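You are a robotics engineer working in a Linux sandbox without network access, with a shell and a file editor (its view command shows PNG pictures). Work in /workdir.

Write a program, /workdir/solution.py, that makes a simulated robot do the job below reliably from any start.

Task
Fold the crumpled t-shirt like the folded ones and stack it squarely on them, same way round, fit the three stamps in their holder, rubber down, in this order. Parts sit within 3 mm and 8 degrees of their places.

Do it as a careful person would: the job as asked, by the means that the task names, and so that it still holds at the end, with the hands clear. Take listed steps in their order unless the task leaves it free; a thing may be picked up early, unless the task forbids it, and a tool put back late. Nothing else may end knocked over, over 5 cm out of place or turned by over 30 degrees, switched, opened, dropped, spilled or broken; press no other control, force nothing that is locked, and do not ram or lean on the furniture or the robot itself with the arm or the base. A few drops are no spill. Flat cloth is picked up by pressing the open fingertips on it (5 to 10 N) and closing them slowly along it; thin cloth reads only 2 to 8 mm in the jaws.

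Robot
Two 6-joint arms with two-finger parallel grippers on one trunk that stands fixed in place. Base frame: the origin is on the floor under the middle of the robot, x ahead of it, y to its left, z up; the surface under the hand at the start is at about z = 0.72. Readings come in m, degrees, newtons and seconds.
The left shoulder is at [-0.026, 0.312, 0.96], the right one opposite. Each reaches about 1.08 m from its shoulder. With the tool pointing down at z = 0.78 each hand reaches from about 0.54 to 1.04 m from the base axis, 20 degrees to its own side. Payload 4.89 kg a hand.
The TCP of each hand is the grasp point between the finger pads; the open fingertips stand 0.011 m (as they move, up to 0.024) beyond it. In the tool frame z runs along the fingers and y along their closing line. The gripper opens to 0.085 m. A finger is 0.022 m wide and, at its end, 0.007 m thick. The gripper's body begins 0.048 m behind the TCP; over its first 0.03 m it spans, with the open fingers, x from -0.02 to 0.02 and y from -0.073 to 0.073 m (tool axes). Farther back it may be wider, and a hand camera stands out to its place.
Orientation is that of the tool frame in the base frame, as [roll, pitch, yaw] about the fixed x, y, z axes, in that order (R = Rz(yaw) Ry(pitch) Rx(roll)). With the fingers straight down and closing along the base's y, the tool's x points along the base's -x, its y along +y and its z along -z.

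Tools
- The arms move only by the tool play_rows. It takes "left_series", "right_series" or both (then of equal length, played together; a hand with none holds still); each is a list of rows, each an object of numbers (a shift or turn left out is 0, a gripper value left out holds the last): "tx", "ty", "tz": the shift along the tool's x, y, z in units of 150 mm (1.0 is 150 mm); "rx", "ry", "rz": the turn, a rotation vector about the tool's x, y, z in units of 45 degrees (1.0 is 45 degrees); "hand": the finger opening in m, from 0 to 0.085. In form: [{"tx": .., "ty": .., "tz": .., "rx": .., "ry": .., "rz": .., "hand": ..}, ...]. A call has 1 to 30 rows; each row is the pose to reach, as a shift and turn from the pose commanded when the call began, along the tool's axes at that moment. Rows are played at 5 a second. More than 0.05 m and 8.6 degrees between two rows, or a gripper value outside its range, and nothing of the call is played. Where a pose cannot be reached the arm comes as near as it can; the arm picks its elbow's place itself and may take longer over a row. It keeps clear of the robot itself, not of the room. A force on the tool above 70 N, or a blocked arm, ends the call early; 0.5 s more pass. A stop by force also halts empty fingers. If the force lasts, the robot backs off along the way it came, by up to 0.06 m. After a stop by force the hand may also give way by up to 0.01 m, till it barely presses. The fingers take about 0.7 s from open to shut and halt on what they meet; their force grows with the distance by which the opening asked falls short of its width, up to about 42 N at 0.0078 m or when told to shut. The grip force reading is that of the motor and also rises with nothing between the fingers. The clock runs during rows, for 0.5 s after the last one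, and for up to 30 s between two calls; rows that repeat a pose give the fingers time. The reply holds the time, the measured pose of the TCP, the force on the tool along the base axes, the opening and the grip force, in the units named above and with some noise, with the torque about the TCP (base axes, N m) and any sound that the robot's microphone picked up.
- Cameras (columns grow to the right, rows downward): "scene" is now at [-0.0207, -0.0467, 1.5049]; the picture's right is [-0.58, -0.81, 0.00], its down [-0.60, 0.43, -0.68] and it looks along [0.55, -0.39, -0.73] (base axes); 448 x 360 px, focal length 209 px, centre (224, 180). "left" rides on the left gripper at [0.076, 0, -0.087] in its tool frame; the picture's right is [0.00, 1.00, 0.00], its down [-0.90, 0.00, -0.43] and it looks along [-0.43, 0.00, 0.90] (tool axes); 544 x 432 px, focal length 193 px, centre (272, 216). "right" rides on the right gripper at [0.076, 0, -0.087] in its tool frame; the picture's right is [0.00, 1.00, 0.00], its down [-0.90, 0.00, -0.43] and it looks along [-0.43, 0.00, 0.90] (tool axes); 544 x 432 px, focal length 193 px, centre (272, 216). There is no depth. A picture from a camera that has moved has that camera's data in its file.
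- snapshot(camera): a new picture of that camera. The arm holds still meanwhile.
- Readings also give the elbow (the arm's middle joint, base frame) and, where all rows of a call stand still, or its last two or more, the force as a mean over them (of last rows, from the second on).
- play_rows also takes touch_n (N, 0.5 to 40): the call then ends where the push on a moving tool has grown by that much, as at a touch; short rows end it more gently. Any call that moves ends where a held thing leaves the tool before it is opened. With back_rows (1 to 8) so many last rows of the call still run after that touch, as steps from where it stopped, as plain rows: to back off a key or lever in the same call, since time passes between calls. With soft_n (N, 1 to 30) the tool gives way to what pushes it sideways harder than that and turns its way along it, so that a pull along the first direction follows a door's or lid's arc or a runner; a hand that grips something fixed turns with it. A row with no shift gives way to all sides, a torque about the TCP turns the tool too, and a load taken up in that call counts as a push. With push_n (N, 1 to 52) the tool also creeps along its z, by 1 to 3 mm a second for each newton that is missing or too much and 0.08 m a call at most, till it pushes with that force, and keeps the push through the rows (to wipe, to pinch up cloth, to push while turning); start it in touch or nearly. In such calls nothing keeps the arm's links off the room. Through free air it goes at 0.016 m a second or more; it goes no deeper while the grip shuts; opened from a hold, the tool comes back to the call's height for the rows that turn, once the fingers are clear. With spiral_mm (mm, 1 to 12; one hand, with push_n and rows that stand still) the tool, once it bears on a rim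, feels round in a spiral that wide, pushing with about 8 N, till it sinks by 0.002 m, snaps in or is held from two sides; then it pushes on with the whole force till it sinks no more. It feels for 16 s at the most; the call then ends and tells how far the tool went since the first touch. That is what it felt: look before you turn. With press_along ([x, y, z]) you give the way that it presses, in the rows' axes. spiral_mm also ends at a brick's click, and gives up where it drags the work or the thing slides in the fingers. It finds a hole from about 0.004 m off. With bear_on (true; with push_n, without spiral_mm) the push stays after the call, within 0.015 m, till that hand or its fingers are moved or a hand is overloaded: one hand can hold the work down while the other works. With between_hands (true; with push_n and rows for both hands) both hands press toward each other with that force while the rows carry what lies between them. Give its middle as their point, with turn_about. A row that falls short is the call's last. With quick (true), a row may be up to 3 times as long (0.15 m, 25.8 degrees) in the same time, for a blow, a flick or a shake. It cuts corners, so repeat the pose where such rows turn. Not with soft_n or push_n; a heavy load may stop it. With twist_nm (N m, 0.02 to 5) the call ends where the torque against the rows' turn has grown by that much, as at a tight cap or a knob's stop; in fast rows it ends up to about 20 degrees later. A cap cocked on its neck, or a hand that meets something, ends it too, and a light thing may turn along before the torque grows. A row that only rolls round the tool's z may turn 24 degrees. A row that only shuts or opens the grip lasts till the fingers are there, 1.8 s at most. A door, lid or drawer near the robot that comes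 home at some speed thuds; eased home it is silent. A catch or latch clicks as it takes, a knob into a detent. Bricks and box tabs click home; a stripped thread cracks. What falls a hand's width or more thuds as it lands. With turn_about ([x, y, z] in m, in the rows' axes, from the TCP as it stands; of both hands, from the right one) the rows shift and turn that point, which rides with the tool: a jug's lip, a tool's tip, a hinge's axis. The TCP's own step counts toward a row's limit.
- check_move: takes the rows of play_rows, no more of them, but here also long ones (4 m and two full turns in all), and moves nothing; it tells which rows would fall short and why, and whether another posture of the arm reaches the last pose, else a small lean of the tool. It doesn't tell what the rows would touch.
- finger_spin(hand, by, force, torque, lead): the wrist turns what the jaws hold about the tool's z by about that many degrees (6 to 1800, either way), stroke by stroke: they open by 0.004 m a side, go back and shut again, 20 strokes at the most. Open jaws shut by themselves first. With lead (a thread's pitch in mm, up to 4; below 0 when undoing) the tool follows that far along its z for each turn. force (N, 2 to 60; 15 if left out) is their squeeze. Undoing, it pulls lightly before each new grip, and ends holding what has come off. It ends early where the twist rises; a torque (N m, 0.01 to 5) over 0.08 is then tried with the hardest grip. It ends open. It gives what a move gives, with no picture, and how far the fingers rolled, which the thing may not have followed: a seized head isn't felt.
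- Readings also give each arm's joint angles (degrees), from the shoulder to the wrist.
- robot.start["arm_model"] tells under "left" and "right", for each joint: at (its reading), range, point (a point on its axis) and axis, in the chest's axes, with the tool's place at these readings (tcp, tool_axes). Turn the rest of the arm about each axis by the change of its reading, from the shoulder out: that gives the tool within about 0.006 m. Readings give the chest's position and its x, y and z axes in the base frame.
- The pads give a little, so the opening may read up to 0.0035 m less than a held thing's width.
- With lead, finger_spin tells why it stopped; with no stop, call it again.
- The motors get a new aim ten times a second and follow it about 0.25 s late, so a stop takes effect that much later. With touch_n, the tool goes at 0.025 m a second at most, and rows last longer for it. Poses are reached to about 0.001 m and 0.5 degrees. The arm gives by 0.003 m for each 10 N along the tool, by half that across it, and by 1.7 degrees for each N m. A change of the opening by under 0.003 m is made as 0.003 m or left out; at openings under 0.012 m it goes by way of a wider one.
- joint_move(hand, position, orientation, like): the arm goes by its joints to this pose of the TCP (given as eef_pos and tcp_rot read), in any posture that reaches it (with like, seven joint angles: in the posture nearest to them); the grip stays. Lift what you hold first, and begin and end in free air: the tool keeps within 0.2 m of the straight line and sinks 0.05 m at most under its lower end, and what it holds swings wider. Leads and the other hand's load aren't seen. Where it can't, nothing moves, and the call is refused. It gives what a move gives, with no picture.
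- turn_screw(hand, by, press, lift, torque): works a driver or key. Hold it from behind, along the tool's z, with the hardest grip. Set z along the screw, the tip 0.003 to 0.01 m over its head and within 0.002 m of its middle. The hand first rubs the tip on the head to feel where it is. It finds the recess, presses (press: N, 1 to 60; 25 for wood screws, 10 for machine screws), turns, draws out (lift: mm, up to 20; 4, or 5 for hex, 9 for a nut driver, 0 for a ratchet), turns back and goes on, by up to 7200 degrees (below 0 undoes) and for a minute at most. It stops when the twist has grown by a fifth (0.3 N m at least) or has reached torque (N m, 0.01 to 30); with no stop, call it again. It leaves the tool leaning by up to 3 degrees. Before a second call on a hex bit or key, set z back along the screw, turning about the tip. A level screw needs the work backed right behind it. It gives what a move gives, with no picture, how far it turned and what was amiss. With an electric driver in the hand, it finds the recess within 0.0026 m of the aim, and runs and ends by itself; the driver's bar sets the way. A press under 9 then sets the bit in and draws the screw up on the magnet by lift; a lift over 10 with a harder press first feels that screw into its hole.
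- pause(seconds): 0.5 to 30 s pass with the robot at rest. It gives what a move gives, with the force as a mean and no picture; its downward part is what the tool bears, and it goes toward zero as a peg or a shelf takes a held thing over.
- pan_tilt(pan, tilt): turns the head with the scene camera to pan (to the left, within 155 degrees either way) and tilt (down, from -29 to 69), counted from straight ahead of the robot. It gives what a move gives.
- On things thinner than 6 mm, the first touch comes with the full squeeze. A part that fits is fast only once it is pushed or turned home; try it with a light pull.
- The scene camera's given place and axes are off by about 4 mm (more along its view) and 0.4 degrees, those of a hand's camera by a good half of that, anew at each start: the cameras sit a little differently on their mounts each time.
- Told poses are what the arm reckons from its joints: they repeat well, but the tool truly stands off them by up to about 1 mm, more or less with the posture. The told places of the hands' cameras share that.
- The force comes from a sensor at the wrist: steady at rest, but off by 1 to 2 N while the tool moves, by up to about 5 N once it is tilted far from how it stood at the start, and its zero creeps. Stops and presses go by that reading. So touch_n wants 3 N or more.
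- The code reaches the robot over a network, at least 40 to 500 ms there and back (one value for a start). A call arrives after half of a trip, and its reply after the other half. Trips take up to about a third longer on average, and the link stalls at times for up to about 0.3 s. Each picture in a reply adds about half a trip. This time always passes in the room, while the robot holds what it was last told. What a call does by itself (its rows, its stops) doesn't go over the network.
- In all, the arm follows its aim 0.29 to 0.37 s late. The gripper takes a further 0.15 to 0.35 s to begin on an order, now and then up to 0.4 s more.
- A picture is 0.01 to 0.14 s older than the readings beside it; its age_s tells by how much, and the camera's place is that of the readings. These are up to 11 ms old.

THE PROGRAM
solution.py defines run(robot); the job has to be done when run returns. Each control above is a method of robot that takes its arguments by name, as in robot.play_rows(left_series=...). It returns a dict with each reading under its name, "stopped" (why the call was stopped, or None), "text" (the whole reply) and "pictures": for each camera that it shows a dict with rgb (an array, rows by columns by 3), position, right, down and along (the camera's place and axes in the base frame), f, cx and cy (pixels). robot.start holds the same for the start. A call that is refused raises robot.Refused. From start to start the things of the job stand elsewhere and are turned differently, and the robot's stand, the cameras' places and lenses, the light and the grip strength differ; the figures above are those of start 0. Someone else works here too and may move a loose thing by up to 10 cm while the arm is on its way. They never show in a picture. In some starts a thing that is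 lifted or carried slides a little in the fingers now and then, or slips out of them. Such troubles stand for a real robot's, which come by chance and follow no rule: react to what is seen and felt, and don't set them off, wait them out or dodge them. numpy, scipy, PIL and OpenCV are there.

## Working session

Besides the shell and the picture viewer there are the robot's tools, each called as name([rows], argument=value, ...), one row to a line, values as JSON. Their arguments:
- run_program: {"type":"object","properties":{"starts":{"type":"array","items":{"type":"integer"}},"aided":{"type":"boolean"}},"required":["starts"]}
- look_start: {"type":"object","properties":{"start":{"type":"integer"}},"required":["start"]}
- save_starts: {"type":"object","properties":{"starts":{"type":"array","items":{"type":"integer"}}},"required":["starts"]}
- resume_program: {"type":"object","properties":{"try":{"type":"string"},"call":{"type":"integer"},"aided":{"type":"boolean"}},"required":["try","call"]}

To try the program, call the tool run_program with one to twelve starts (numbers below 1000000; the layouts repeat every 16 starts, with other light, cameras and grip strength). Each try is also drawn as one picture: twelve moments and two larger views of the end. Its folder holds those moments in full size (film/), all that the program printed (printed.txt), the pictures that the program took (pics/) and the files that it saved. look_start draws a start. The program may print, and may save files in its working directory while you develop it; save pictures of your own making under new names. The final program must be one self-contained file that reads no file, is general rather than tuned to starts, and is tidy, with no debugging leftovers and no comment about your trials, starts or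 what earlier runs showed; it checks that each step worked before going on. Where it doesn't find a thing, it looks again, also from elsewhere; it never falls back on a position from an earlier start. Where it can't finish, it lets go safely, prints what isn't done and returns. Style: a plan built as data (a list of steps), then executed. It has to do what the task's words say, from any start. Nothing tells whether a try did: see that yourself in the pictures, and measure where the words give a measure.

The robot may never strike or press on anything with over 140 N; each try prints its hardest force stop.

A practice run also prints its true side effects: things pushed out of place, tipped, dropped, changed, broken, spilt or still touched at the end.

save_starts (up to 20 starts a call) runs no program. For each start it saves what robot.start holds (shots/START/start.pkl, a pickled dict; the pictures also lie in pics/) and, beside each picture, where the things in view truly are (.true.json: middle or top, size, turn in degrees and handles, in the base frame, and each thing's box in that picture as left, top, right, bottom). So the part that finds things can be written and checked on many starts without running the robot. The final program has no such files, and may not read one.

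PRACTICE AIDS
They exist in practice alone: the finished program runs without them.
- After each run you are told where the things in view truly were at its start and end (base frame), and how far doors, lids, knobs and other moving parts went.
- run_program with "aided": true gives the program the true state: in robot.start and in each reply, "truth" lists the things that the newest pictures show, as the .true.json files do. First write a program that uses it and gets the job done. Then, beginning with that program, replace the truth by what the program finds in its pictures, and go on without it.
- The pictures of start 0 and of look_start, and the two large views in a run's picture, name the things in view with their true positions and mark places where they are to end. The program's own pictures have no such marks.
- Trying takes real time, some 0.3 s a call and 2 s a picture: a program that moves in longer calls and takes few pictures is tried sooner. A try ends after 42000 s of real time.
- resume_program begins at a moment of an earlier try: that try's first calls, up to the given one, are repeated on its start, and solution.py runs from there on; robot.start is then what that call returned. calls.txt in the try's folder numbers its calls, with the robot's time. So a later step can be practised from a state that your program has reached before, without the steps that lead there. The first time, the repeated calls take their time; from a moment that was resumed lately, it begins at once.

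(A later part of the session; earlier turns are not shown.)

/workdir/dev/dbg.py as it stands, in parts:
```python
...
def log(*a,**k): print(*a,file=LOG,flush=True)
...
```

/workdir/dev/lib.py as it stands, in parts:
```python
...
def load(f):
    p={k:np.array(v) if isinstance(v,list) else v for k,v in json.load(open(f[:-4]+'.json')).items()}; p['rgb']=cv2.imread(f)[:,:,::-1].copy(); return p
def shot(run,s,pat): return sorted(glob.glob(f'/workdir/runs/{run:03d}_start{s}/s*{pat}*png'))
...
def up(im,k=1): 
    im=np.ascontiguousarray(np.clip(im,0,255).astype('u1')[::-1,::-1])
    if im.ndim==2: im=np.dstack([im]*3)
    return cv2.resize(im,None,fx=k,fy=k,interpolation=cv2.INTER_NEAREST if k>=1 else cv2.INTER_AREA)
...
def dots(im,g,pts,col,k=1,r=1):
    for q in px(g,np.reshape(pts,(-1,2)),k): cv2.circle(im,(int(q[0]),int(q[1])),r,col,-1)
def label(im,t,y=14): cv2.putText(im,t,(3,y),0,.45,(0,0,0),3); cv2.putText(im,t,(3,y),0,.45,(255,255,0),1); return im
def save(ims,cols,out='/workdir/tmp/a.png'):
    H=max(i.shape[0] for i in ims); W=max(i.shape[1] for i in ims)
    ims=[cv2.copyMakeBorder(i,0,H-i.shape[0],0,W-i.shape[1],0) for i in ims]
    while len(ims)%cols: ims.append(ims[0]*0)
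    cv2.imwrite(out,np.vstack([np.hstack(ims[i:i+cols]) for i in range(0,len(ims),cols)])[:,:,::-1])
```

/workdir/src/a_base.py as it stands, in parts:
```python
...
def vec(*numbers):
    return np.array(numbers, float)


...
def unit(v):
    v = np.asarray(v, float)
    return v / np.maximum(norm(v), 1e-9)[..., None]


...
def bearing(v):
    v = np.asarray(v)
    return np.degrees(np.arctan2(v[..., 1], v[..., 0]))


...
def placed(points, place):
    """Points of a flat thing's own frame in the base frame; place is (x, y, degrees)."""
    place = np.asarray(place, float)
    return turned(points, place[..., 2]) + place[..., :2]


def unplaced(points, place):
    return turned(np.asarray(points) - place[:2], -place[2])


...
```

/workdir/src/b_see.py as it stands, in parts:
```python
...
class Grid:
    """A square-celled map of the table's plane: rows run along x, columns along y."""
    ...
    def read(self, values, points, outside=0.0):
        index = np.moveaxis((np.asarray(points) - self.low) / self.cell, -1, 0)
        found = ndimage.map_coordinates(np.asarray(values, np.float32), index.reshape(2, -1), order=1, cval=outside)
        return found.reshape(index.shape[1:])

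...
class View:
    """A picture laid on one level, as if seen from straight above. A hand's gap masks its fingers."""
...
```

run_program(starts=[0,1,4,6,10,13], aided=true)

```text
start 0: the program ran to its end; ended at 538 s after 220 calls; force stops 0; side effects: pt leaf is still touched; picture: runs/012_start0/film.png
truly, at the start (base frame, m): blue t-shirt middle [0.462, -0.886, 0.755], its own corners (two of the hem, then the upper outer ends) [[0.417, -0.899, 0.723], [0.459, -0.899, 0.721], [0.518, -0.95, 0.721], [0.425, -0.788, 0.721]], the middle of its top edge [0.512, -0.863, 0.726], 20% lying open; square stamp middle [0.444, -0.35, 0.736], turned 171.0 degrees; round stamp middle [0.57, -0.093, 0.736], turned -84.0 degrees; oblong stamp middle [0.559, -0.271, 0.736], turned -21.0 degrees; folded blue t-shirt middle [0.376, -0.15, 0.751], turned -89.0 degrees; folded blue t-shirt middle [0.387, -0.157, 0.73], turned -91.0 degrees
truly, at the end (base frame, m): blue t-shirt middle [0.349, -0.155, 0.786], its own corners (two of the hem, then the upper outer ends) [[0.448, -0.104, 0.77], [0.413, -0.189, 0.784], [0.336, -0.161, 0.812], [0.303, -0.098, 0.769]], the middle of its top edge [0.459, -0.15, 0.775], 21% lying open; square stamp middle [0.654, -0.075, 0.742], turned -180.0 degrees; round stamp middle [0.655, -0.155, 0.742], turned -83.0 degrees; oblong stamp middle [0.56, -0.271, 0.736], turned -21.0 degrees; folded blue t-shirt middle [0.387, -0.157, 0.73], turned -91.0 degrees; folded blue t-shirt middle [0.376, -0.15, 0.751], turned -89.0 degrees; gift crate middle [0.985, -0.26, 0.741], turned 90.0 degrees
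spread the shirt out on its face: a move ended early (out of reach)
fold in one side: the fingers caught no cloth
CRASH

start 1: the program ran to its end; ended at 328 s after 160 calls; force stops 0; side effects: none; picture: runs/012_start1/film.png
truly, at the start (base frame, m): blue t-shirt middle [0.362, -0.058, 0.755], its own corners (two of the hem, then the upper outer ends) [[0.321, -0.079, 0.723], [0.362, -0.072, 0.721], [0.43, -0.11, 0.721], [0.308, 0.031, 0.721]], the middle of its top edge [0.407, -0.027, 0.727], 21% lying open; square stamp middle [0.479, 0.431, 0.736], turned 176.0 degrees; round stamp middle [0.515, 0.659, 0.736], turned -97.0 degrees; oblong stamp middle [0.515, 0.524, 0.736], turned 156.0 degrees; folded blue t-shirt middle [0.333, 0.603, 0.751], turned -89.0 degrees; folded blue t-shirt middle [0.344, 0.596, 0.73], turned -91.0 degrees; gift crate leaflet middle [0.641, -0.33, 0.853], turned 90.0 degrees; short divider middle [0.83, -0.175, 0.751], turned 180.0 degrees
truly, at the end (base frame, m): blue t-shirt middle [0.316, 0.597, 0.788], its own corners (two of the hem, then the upper outer ends) [[0.37, 0.637, 0.788], [0.372, 0.546, 0.785], [0.309, 0.585, 0.806], [0.316, 0.592, 0.817]], the middle of its top edge [0.415, 0.604, 0.783], 21% lying open; square stamp middle [0.605, 0.675, 0.742], turned 180.0 degrees; round stamp middle [0.605, 0.595, 0.742], turned -97.0 degrees; oblong stamp middle [0.605, 0.52, 0.742], turned 90.0 degrees
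stack the shirt on the pile: a move ended early (stopped in row 18 (left hand): the arm was blocked (arm near the other arm); the commanded pose is now the measured one)
All steps are done.

start 4: the program ran to its end; ended at 426 s after 169 calls; force stops 0; side effects: pt tee is still touched; picture: runs/012_start4/film.png
truly, at the start (base frame, m): blue t-shirt middle [0.363, -0.822, 0.755], its own corners (two of the hem, then the upper outer ends) [[0.317, -0.821, 0.723], [0.356, -0.833, 0.721], [0.398, -0.9, 0.721], [0.357, -0.718, 0.721]], the middle of its top edge [0.417, -0.815, 0.726], 21% lying open; square stamp middle [0.486, -0.327, 0.736], turned 167.0 degrees; round stamp middle [0.578, -0.001, 0.736], turned 61.0 degrees; oblong stamp middle [0.574, -0.116, 0.736], turned 7.0 degrees; folded blue t-shirt middle [0.385, -0.129, 0.751], turned -84.0 degrees; folded blue t-shirt middle [0.399, -0.132, 0.73], turned -87.0 degrees
truly, at the end (base frame, m): blue t-shirt middle [0.706, 0.305, 0.726], its own corners (two of the hem, then the upper outer ends) [[0.632, 0.372, 0.722], [0.814, 0.551, 0.731], [0.544, 0.444, 0.724], [0.746, 0.051, 0.73]], the middle of its top edge [0.583, 0.185, 0.723], 59% lying open; square stamp middle [0.486, -0.327, 0.736], turned 167.0 degrees; round stamp middle [0.578, -0.001, 0.736], turned 61.0 degrees; oblong stamp middle [0.574, -0.116, 0.736], turned 7.0 degrees; forme leaflet middle [1.021, 0.415, 0.853], turned 90.0 degrees
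spread the shirt out on its face: a move ended early (out of reach)
spread the shirt out on its face: a move ended early (out of reach)
CRASH

start 6: the program ran to its end; ended at 458 s after 210 calls; force stops 0; side effects: pt tee is still touched; picture: runs/012_start6/film.png
truly, at the start (base frame, m): blue t-shirt middle [0.852, -0.318, 0.755], its own corners (two of the hem, then the upper outer ends) [[0.816, -0.346, 0.723], [0.854, -0.331, 0.721], [0.928, -0.357, 0.721], [0.783, -0.24, 0.721]], the middle of its top edge [0.891, -0.279, 0.726], 21% lying open; square stamp middle [0.684, 0.273, 0.736], turned -48.0 degrees; round stamp middle [0.445, 0.363, 0.736], turned -51.0 degrees; oblong stamp middle [0.535, 0.168, 0.736], turned -61.0 degrees
truly, at the end (base frame, m): blue t-shirt middle [0.866, -0.089, 0.727], its own corners (two of the hem, then the upper outer ends) [[0.799, 0.092, 0.722], [1.024, 0.116, 0.733], [0.738, -0.03, 0.73], [0.738, -0.24, 0.724]], the middle of its top edge [0.836, -0.266, 0.732], 53% lying open; square stamp middle [0.684, 0.273, 0.736], turned -48.0 degrees; round stamp middle [0.445, 0.363, 0.736], turned -51.0 degrees; oblong stamp middle [0.531, 0.172, 0.736], turned -70.0 degrees; gift crate leaflet middle [1.217, -0.24, 0.853], turned 135.0 degrees
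fold the collar end over: the folded shirt is not neat
stack the shirt on the pile: the shirt has come unfolded
CRASH

start 10: the program ran to its end; ended at 367 s after 163 calls; force stops 0; side effects: none; picture: runs/012_start10/film.png
truly, at the start (base frame, m): blue t-shirt middle [0.344, -0.027, 0.755], its own corners (two of the hem, then the upper outer ends) [[0.298, -0.021, 0.723], [0.336, -0.037, 0.721], [0.371, -0.108, 0.721], [0.35, 0.078, 0.721]], the middle of its top edge [0.399, -0.026, 0.726], 21% lying open; square stamp middle [0.608, 0.462, 0.736], turned 132.0 degrees; round stamp middle [0.467, 0.739, 0.736], turned -77.0 degrees; oblong stamp middle [0.465, 0.614, 0.736], turned -21.0 degrees; short divider middle [0.78, -0.125, 0.751], turned 180.0 degrees; gift crate leaflet middle [0.591, -0.28, 0.853], turned 90.0 degrees; short divider middle [0.78, -0.185, 0.751], turned 180.0 degrees; folded blue t-shirt middle [0.283, 0.653, 0.751], turned -89.0 degrees; red towel middle [0.874, 0.144, 0.745], its own corners [[0.903, 0.137, 0.724], [0.836, 0.209, 0.724], [0.862, 0.068, 0.759], [0.931, 0.014, 0.724]], 23% lying open; folded blue t-shirt middle [0.294, 0.646, 0.73], turned -91.0 degrees; greeting board middle [0.89, -0.155, 0.768], turned 90.0 degrees
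truly, at the end (base frame, m): blue t-shirt middle [0.387, 0.166, 0.727], its own corners (two of the hem, then the upper outer ends) [[0.468, 0.415, 0.73], [0.582, 0.271, 0.737], [0.37, 0.064, 0.731], [0.214, 0.263, 0.734]], the middle of its top edge [0.258, 0.012, 0.722], 70% lying open; square stamp middle [0.555, 0.725, 0.742], turned 90.0 degrees; round stamp middle [0.555, 0.646, 0.742], turned -77.0 degrees; oblong stamp middle [0.554, 0.572, 0.742], turned -90.0 degrees
spread the shirt out on its face: a move ended early (out of reach)
fold in the other side: a move ended early (out of reach)
fold in the other side: a move ended early (out of reach)
fold in the other side: a move ended early (stopped in row 15 (left hand): the arm was blocked (arm near the other arm); the commanded pose is now the measured one)
fold in the other side: a move ended early (out of reach)
Not done: fold in the other side; fold the collar end over; stack the shirt on the pile

start 13: the program ran to its end; ended at 310 s after 134 calls; force stops 1, the hardest at 70 N; side effects: none; picture: runs/012_start13/film.png
truly, at the start (base frame, m): blue t-shirt middle [0.355, -0.019, 0.755], its own corners (two of the hem, then the upper outer ends) [[0.311, -0.006, 0.723], [0.346, -0.028, 0.721], [0.369, -0.103, 0.721], [0.377, 0.083, 0.721]], the middle of its top edge [0.41, -0.026, 0.727], 21% lying open; square stamp middle [0.584, 0.48, 0.736], turned -152.0 degrees; round stamp middle [0.522, 0.744, 0.736], turned -80.0 degrees; oblong stamp middle [0.47, 0.445, 0.736], turned -130.0 degrees; folded blue t-shirt middle [0.333, 0.703, 0.751], turned -89.0 degrees; gift crate leaflet middle [0.641, -0.23, 0.853], turned 90.0 degrees; short divider middle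 [0.83, -0.075, 0.751], turned 180.0 degrees; short divider middle [0.83, -0.135, 0.751], turned 180.0 degrees
truly, at the end (base frame, m): blue t-shirt middle [0.355, 0.099, 0.732], its own corners (two of the hem, then the upper outer ends) [[0.23, 0.189, 0.759], [0.38, -0.047, 0.739], [0.473, -0.028, 0.721], [0.257, 0.221, 0.721]], the middle of its top edge [0.428, 0.156, 0.722], 36% lying open; square stamp middle [0.605, 0.774, 0.742], turned 180.0 degrees; round stamp middle [0.605, 0.695, 0.742], turned -81.0 degrees; oblong stamp middle [0.605, 0.62, 0.742], turned -90.0 degrees
spread the shirt out on its face: a move ended early (out of reach)
spread the shirt out on its face: a move ended early (stopped in row 13 (left hand): the force on the tool passed its limit at 70 N (the readings are from after the stop); the commanded pose is now the measured one)
spread the shirt out on its face: a move ended early (out of reach)
spread the shirt out on its face: a move ended early (out of reach)
spread the shirt out on its face: a move ended early (out of reach)
spread the shirt out on its face: a move ended early (out of reach)
spread the shirt out on its face: a move ended early (out of reach)
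spread the shirt out on its face: a move ended early (out of reach)
Not done: spread the shirt out on its face; fold in one side; fold in the other side; fold the collar end over; stack the shirt on the pile
```

```bash
cd /workdir; for s in 0 1 4 6 10 13; do echo == $s; grep -B3 -E "^PRINT.*(early)" runs/012_start$s/log.txt | grep -v "^--" | grep -v "^PRINT" | sed -e 's/real [0-9]* //; s/F\[[^]]*\]//g' | cut -c1-420 | head -24; done
```

```text
== 0
23 carry right=25 t 46.8  r [0.6404, 0.0915, 1.3255]  g0.0036/41.7
24 lay_down right=15 t 50.4  r [0.4222, 0.4744, 0.784]  g0.0036/42.0
      ['right hand out of reach, approached as far as the arm can: row 13 (row 13: the arm would meet the other arm; short by 0.007 m and 1.0 degrees)']
== 1
77 pinch left=8 right=8 push_=6 t 166.1  l [0.5659, 0.3034, 0.7511]  g0.0039/30.8 r [0.6334, 0.2044, 0.7525]  g0.0059/29.3
78 carry left=18 right=18 t 170.2 STOP 18 (left hand): the arm was blocked (arm near the other arm) l [0.2778, 0.5673, 1.0153]  g0.0039/30.3 r [0.2826, 0.4372, 1.0104]  g0.0056/28.0
      ['left hand out of reach, approached as far as the arm can: row 17 (row 17: the arm would meet the other arm; short by 0.023 m and 2.0 degrees)', 'right hand out of reach, approached as far as the arm can: row 17 (row 17: the arm would meet the other arm; short by 0.025 m and 2.0 degrees)', 'stops so far: 1']
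== 4
23 carry right=27 t 44.8  r [0.8023, 0.1743, 1.317]  g0.0032/28.9
24 lay_down right=15 t 49.3  r [0.3953, 0.3467, 0.7828]  g0.0032/28.2
      ['right hand out of reach, approached as far as the arm can: row 13 (row 13: the arm would meet the other arm; short by 0.005 m and 0.0 degrees)']
45 carry right=26 t 105.5  r [0.7996, 0.1755, 1.3159]  g0.004/29.2
46 lay_down right=15 t 109.0  r [0.3938, 0.3445, 0.7798]  g0.004/28.8
      ['right hand out of reach, approached as far as the arm can: row 13 (row 13: the arm would meet the other arm; short by 0.004 m and 0.0 degrees)']
== 6
== 10
72 carry left=13 right=13 t 162.5  l [0.5179, 0.3954, 1.1533]  g0.0024/23.9 r [0.6525, 0.2216, 1.1488]  g0.0024/23.9
73 lay_down left=12 right=12 t 165.6  l [0.2244, 0.1498, 0.7765]  g0.0024/24.2 r [0.3462, -0.0393, 0.7618]  g0.0024/23.9
      ["left hand out of reach, approached as far as the arm can: row 11 (row 11: the arm would meet the robot's body; short by 0.032 m and 4.0 degrees)"]
  # fold_over best_way 0.048 rtall@4.0:48,apart@0.0:77 {'right': ([0.23, 0.24, 0.75, 41.97], [0.35, 0.1, 0.76, 41.97, -20.06, 22.3]), 'left': ([0.47, 0.38, 0.75, 41.97], [0.53, 0.32, 0.76, 41.97, -20.06, 22.3])} cpu 0.0
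95 pinch left=16 right=16 t 223.4  l [0.4575, 0.3943, 0.9166]  g0.0403/0.0 r [0.2369, 0.2407, 0.9187]  g0.0403/0.1
      ['left hand out of reach, approached as far as the arm can: row 14 (row 14: the arm would meet the other arm; short by 0.032 m and 1.0 degrees)', 'right hand out of reach, approached as far as the arm can: row 14 (row 14: the arm would meet the other arm; short by 0.039 m and 1.0 degrees)']
  # fold_over best_way 0.048 rtall@4.0:48,apart@0.0:74 {'right': ([0.23, 0.24, 0.75, 41.55], [0.35, 0.11, 0.76, 41.55, -19.9, 22.45]), 'left': ([0.47, 0.38, 0.75, 41.55], [0.53, 0.32, 0.76, 41.55, -19.9, 22.45])} cpu 0.0
98 pinch left=16 right=16 t 233.0  l [0.4576, 0.3972, 0.901]  g0.0401/0.1 r [0.2383, 0.2445, 0.9135]  g0.0403/0.0
      ['left hand out of reach, approached as far as the arm can: row 14 (row 14: the arm would meet the other arm; short by 0.014 m and 0.0 degrees)', 'right hand out of reach, approached as far as the arm can: row 14 (row 14: the arm would meet the other arm; short by 0.035 m and 1.0 degrees)']
  # fold_over best_way 0.044 rtall@4.0:44,apart@0.0:73 {'right': ([0.23, 0.24, 0.75, 42.73], [0.36, 0.11, 0.76, 42.73, -20.36, 22.04]), 'left': ([0.47, 0.38, 0.75, 42.73], [0.52, 0.32, 0.76, 42.73, -20.36, 22.04])} cpu 0.0
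101 pinch left=16 right=16 t 241.4 STOP 15 (left hand): the arm was blocked (arm near the other arm) l [0.4531, 0.3798, 0.9554]  g0.0403/0.1 r [0.3063, 0.1838, 0.9501]  g0.0403/0.0
      ['left hand out of reach, approached as far as the arm can: row 14 (row 14: the arm would meet the other arm; short by 0.032 m and 1.0 degrees)', 'right hand out of reach, approached as far as the arm can: row 14 (row 14: the arm would meet the other arm; short by 0.038 m and 1.0 degrees)', 'stops so far: 1']
  # fold_over best_way 0.046 rtall@4.0:46,apart@0.0:74 {'right': ([0.23, 0.24, 0.75, 42.29], [0.36, 0.11, 0.76, 42.29, -20.19, 22.19]), 'left': ([0.47, 0.38, 0.75, 42.29], [0.52, 0.32, 0.76, 42.29, -20.19, 22.19])} cpu 0.0
104 pinch left=16 right=16 t 249.7  l [0.456, 0.3946, 0.9077]  g0.0401/0.1 r [0.237, 0.2403, 0.9244]  g0.0403/0.1
      ['left hand out of reach, approached as far as the arm can: row 14 (row 14: the arm would meet the other arm; short by 0.022 m and 1.0 degrees)', 'right hand out of reach, approached as far as the arm can: row 14 (row 14: the arm would meet the other arm; short by 0.044 m and 1.0 degrees)', 'stops so far: 1']
== 13
43 carry left=15 right=15 t 91.7  l [0.5817, 0.4563, 1.193]  g0.0032/17.4 r [0.7287, 0.2503, 1.1865]  g0.0027/20.8
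44 lay_down left=13 right=13 t 95.2  l [0.2377, 0.1685, 0.7606]  g0.0032/17.7 r [0.3877, -0.0313, 0.7527]  g0.0027/20.3
      ["left hand out of reach, approached as far as the arm can: row 13 (row 13: the arm would meet the robot's body; short by 0.016 m and 2.0 degrees)"]
      ['stops so far: 1']
54 lay_down left=13 right=13 t 119.1 STOP 13 (left hand): the force on the tool passed its limit at 70 N (the readings are from after the stop) l [0.459, 0.4329, 0.774]  g0.0035/20.4 r [0.6122, 0.2368, 0.7727]  g0.0032/21.1
      ['the right forearm leant on something, up to 5 N', 'stops so far: 2, the hardest at 70 N']
  # draw_out best_way 0.038 rfar@1.0:38,apart@1.0:145 {'right': ([0.29, 0.24, 0.75, 19.12], [0.39, 0.29, 0.76, 0.0, -0.0, -20.0])} cpu 0.1
60 pinch left=15 right=15 t 141.2  l [0.3403, 0.7798, 1.2177]  g0.0853/0.1 r [0.2876, 0.2544, 0.904]  g0.0405/0.1
      ['right hand out of reach, approached as far as the arm can: row 13 (row 13: the arm would meet the other arm; short by 0.014 m and 0.0 degrees)', 'stops so far: 2, the hardest at 70 N']
  # draw_out best_way 0.038 rfar@1.0:38,apart@1.0:144 {'right': ([0.29, 0.24, 0.75, 19.0], [0.39, 0.29, 0.76, 0.0, -0.0, -20.0])} cpu 0.1
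63 pinch left=15 right=15 t 151.4  l [0.3417, 0.7811, 1.2183]  g0.0853/0.2 r [0.2874, 0.2527, 0.8989]  g0.0405/0.0
      ['right hand out of reach, approached as far as the arm can: row 13 (row 13: the arm would meet the other arm; short by 0.016 m and 0.0 degrees)', 'stops so far: 2, the hardest at 70 N']
  # draw_out best_way 0.039 rfar@1.0:39,apart@1.0:149 {'right': ([0.28, 0.24, 0.75, 23.7], [0.39, 0.29, 0.76, 0.0, -0.0, -20.0])} cpu 0.1
66 pinch left=15 right=15 t 160.9  l [0.3403, 0.7805, 1.2184]  g0.0853/0.1 r [0.2855, 0.2449, 0.9042]  g0.0405/0.1
      ['right hand out of reach, approached as far as the arm can: row 13 (row 13: the arm would meet the other arm; short by 0.025 m and 1.0 degrees)', 'stops so far: 2, the hardest at 70 N']
  # draw_out best_way 0.038 rfar@1.0:38,apart@1.0:146 {'right': ([0.29, 0.24, 0.75, 19.46], [0.39, 0.29, 0.76, 0.0, -0.0, -20.0])} cpu 0.1
69 pinch left=15 right=15 t 170.7  l [0.3367, 0.7795, 1.2172]  g0.0853/0.1 r [0.2874, 0.2523, 0.9028]  g0.0405/0.1
      ['right hand out of reach, approached as far as the arm can: row 13 (row 13: the arm would meet the other arm; short by 0.017 m and 0.0 degrees)', 'stops so far: 2, the hardest at 70 N']
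  # draw_out best_way 0.039 rfar@1.0:39,apart@1.0:148 {'right': ([0.28, 0.24, 0.75, 22.92], [0.39, 0.29, 0.76, 0.0, -0.0, -20.0])} cpu 0.1
72 pinch left=15 right=15 t 181.0  l [0.3414, 0.7794, 1.2209]  g0.0853/0.2 r [0.2882, 0.2457, 0.9124]  g0.0405/0.1
      ['right hand out of reach, approached as far as the arm can: row 13 (row 13: the arm would meet the other arm; short by 0.03 m and 1.0 degrees)', 'stops so far: 2, the hardest at 70 N']
  # draw_out best_way 0.039 rfar@1.0:39,apart@1.0:148 {'right': ([0.28, 0.24, 0.75, 22.71], [0.39, 0.29, 0.76, 0.0, -0.0, -20.0])} cpu 0.1
75 pinch left=15 right=15 t 191.3  l [0.3384, 0.78, 1.2201]  g0.0853/0.2 r [0.2887, 0.2481, 0.9121]  g0.0405/0.1
      ['right hand out of reach, approached as far as the arm can: row 13 (row 13: the arm would meet the other arm; short by 0.025 m and 1.0 degrees)', 'stops so far: 2, the hardest at 70 N']
```

```bash
cd /workdir && cat > dev/seq.py <<'E'
# seq.py run start [start..]: top views of the shirt at each look
exec(open('/workdir/dev/lib.py').read())
run=int(sys.argv[1]); ims=[]; N=int(os.environ.get('N',8)); K=float(os.environ.get('K',.003)); A=int(os.environ.get('A',0)); B=int(os.environ.get('B',999))
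for L in sys.argv[2:]:
    fs=[f for f in sorted(set(shot(run,L,'find_shirt')+shot(run,L,'stack_shirt-look')+shot(run,L,'on_pile'))) if A<=int(os.path.basename(f)[1:4])<=B]; row=[]
    lg=open(f'/workdir/runs/{run:03d}_start{L}/log.txt').read().split('\n')
    for f in fs:
        p=load(f); n=int(os.path.basename(f)[1:4])
        if 'own' in p: c=(p['own'][:,:2].max(0)+p['own'][:,:2].min(0))/2
        else: c=(p['position']+p['along']*(p['position'][2]-.72)/-p['along'][2])[:2]+0; c=c+unit(p['position'][:2]-c)*.15
        g=Grid(c-.34,c+.34,K); v=View(p,g,.728); im=up(v.rgb)
        i=next(k for k,l in enumerate(lg) if l.startswith('%d snap'%n)); nx=''
        for l in lg[i+1:]:
            if 'best_way' in l: nx=l.split()[1]
            if l[:1].isdigit(): break
        if 'own' in p:
            for q,col in zip(p['own'],((255,0,0),(255,128,0),(0,255,0),(0,255,255),(255,0,255))): dots(im,g,q[:2],col,1,2)
        row.append(label(label(im,'%s:%d %s'%(L,n,nx)),'%.2f %.2f'%tuple(c),im.shape[0]-5))
    while len(row)%N: row.append(row[0]*0)
    ims+=row
save(ims,N)
E
python dev/seq.py 12 0 1 4 && echo ok
```

```text
ok
```

View /workdir/tmp/a.png

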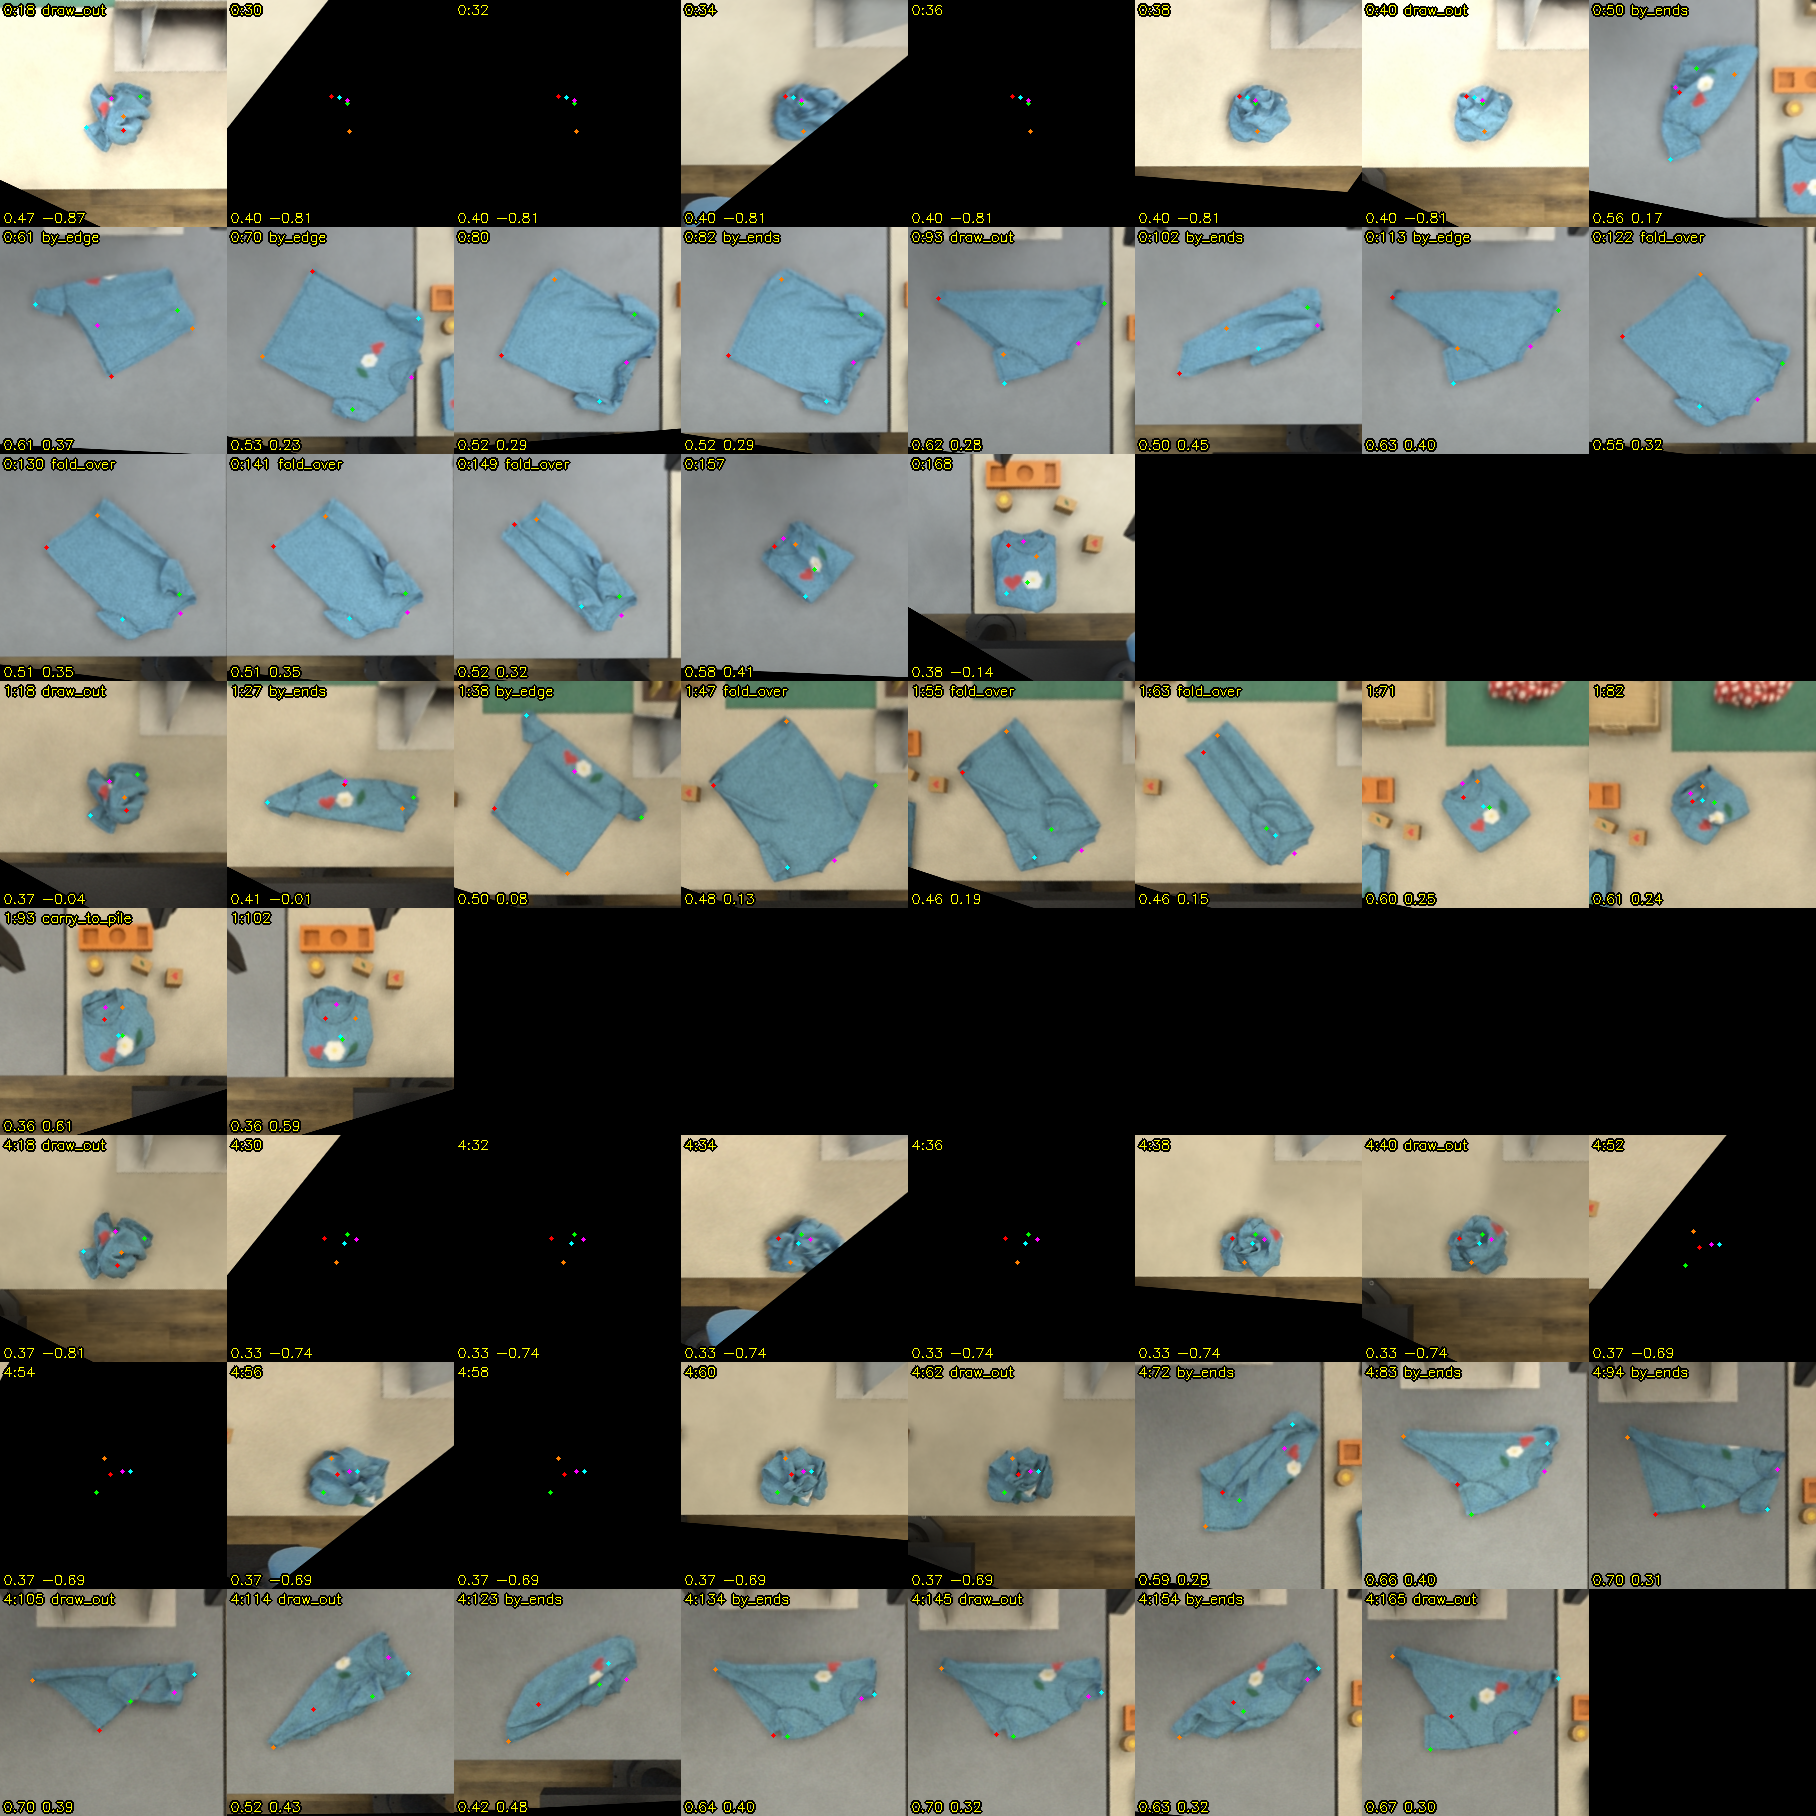

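```bash
cd /workdir && python dev/seq.py 12 6 10 13 && echo ok
```

```text
ok
```

View /workdir/tmp/a.png

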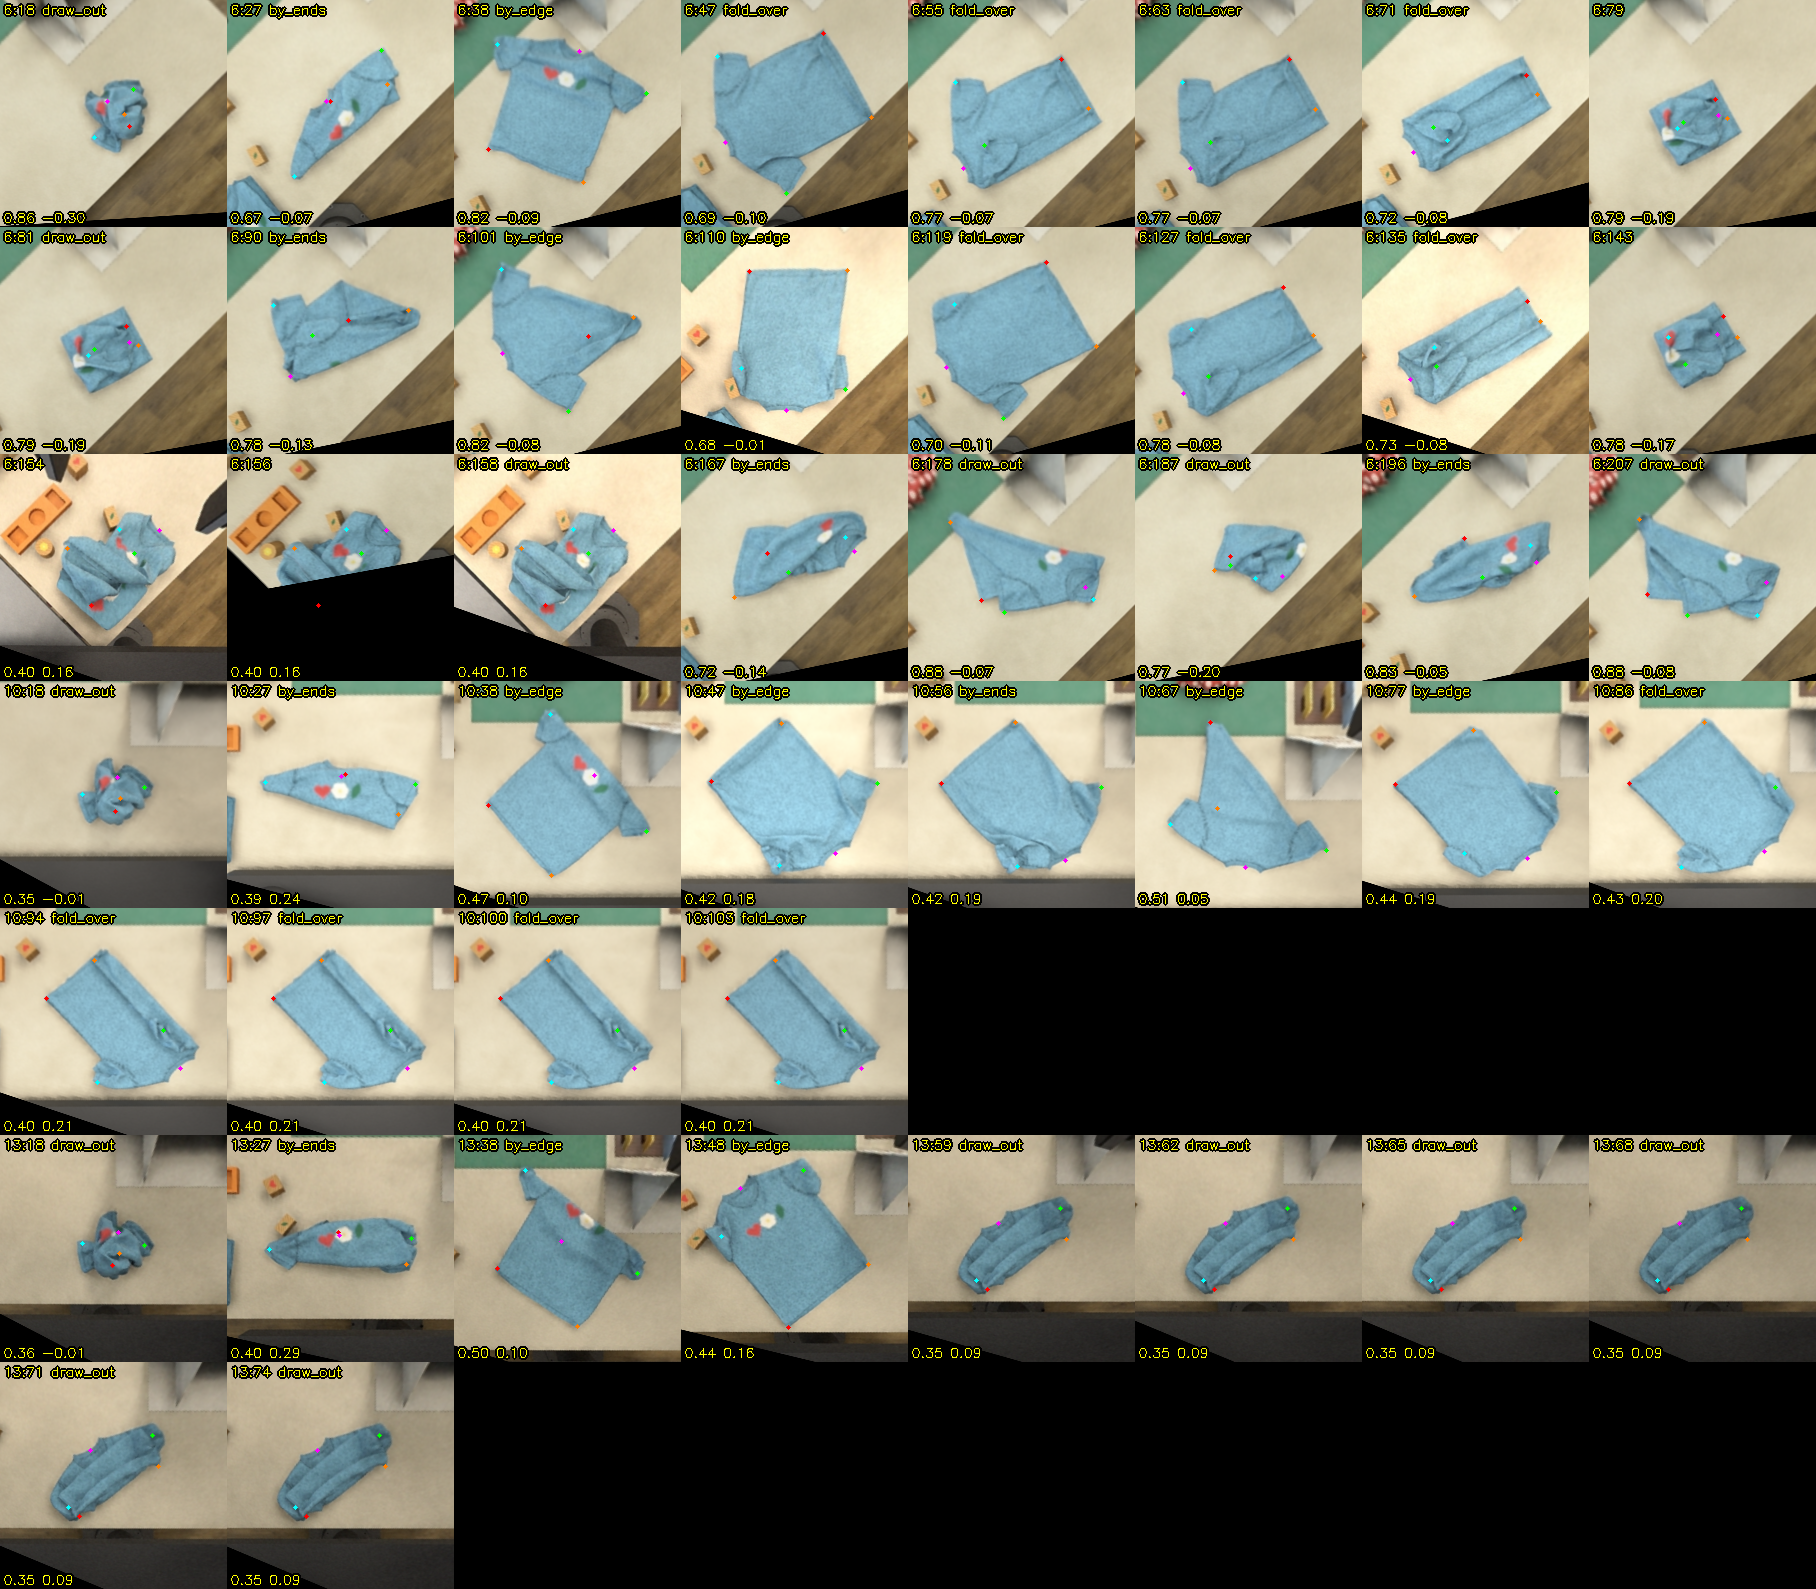

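```bash
cd /workdir && cat > tmp/t.py <<'E'
exec(open('/workdir/dev/lib.py').read())
ims=[]
for run,L,n in ((12,0,70),(12,0,80),(12,0,122),(12,1,47),(12,6,47),(12,6,110),(12,6,119),(12,10,47),(12,10,56),(12,10,77),(12,10,86),(12,13,48),(7,2,43),(12,6,38),(12,1,38)):
    f=shot(run,L,'%03d_'%n)[0]; p=load(f); o=p['own']; h=o[:2,:2].mean(0); a=bearing(o[4,:2]-h); pl=vec(*o[4,:2],a)
    g=Grid((-.46,-.28),(.08,.28),.0016); g.points=placed(g.points,pl); v=View(p,g,.728); im=up(v.rgb); g=Grid((-.46,-.28),(.08,.28),.0016)
    q=unplaced(o[:,:2],pl)
    for k,col in zip(range(5),((255,0,0),(255,128,0),(0,255,0),(0,255,255),(255,0,255))): dots(im,g,q[k],col,1,2)
    ims.append(label(im,'%d:%d g%.0f c%.0f'%(L,n,(o[2,2]-.72)*1000,(o[3,2]-.72)*1000)))
save(ims,5)
E
python tmp/t.py && echo ok
```

```text
ok
```

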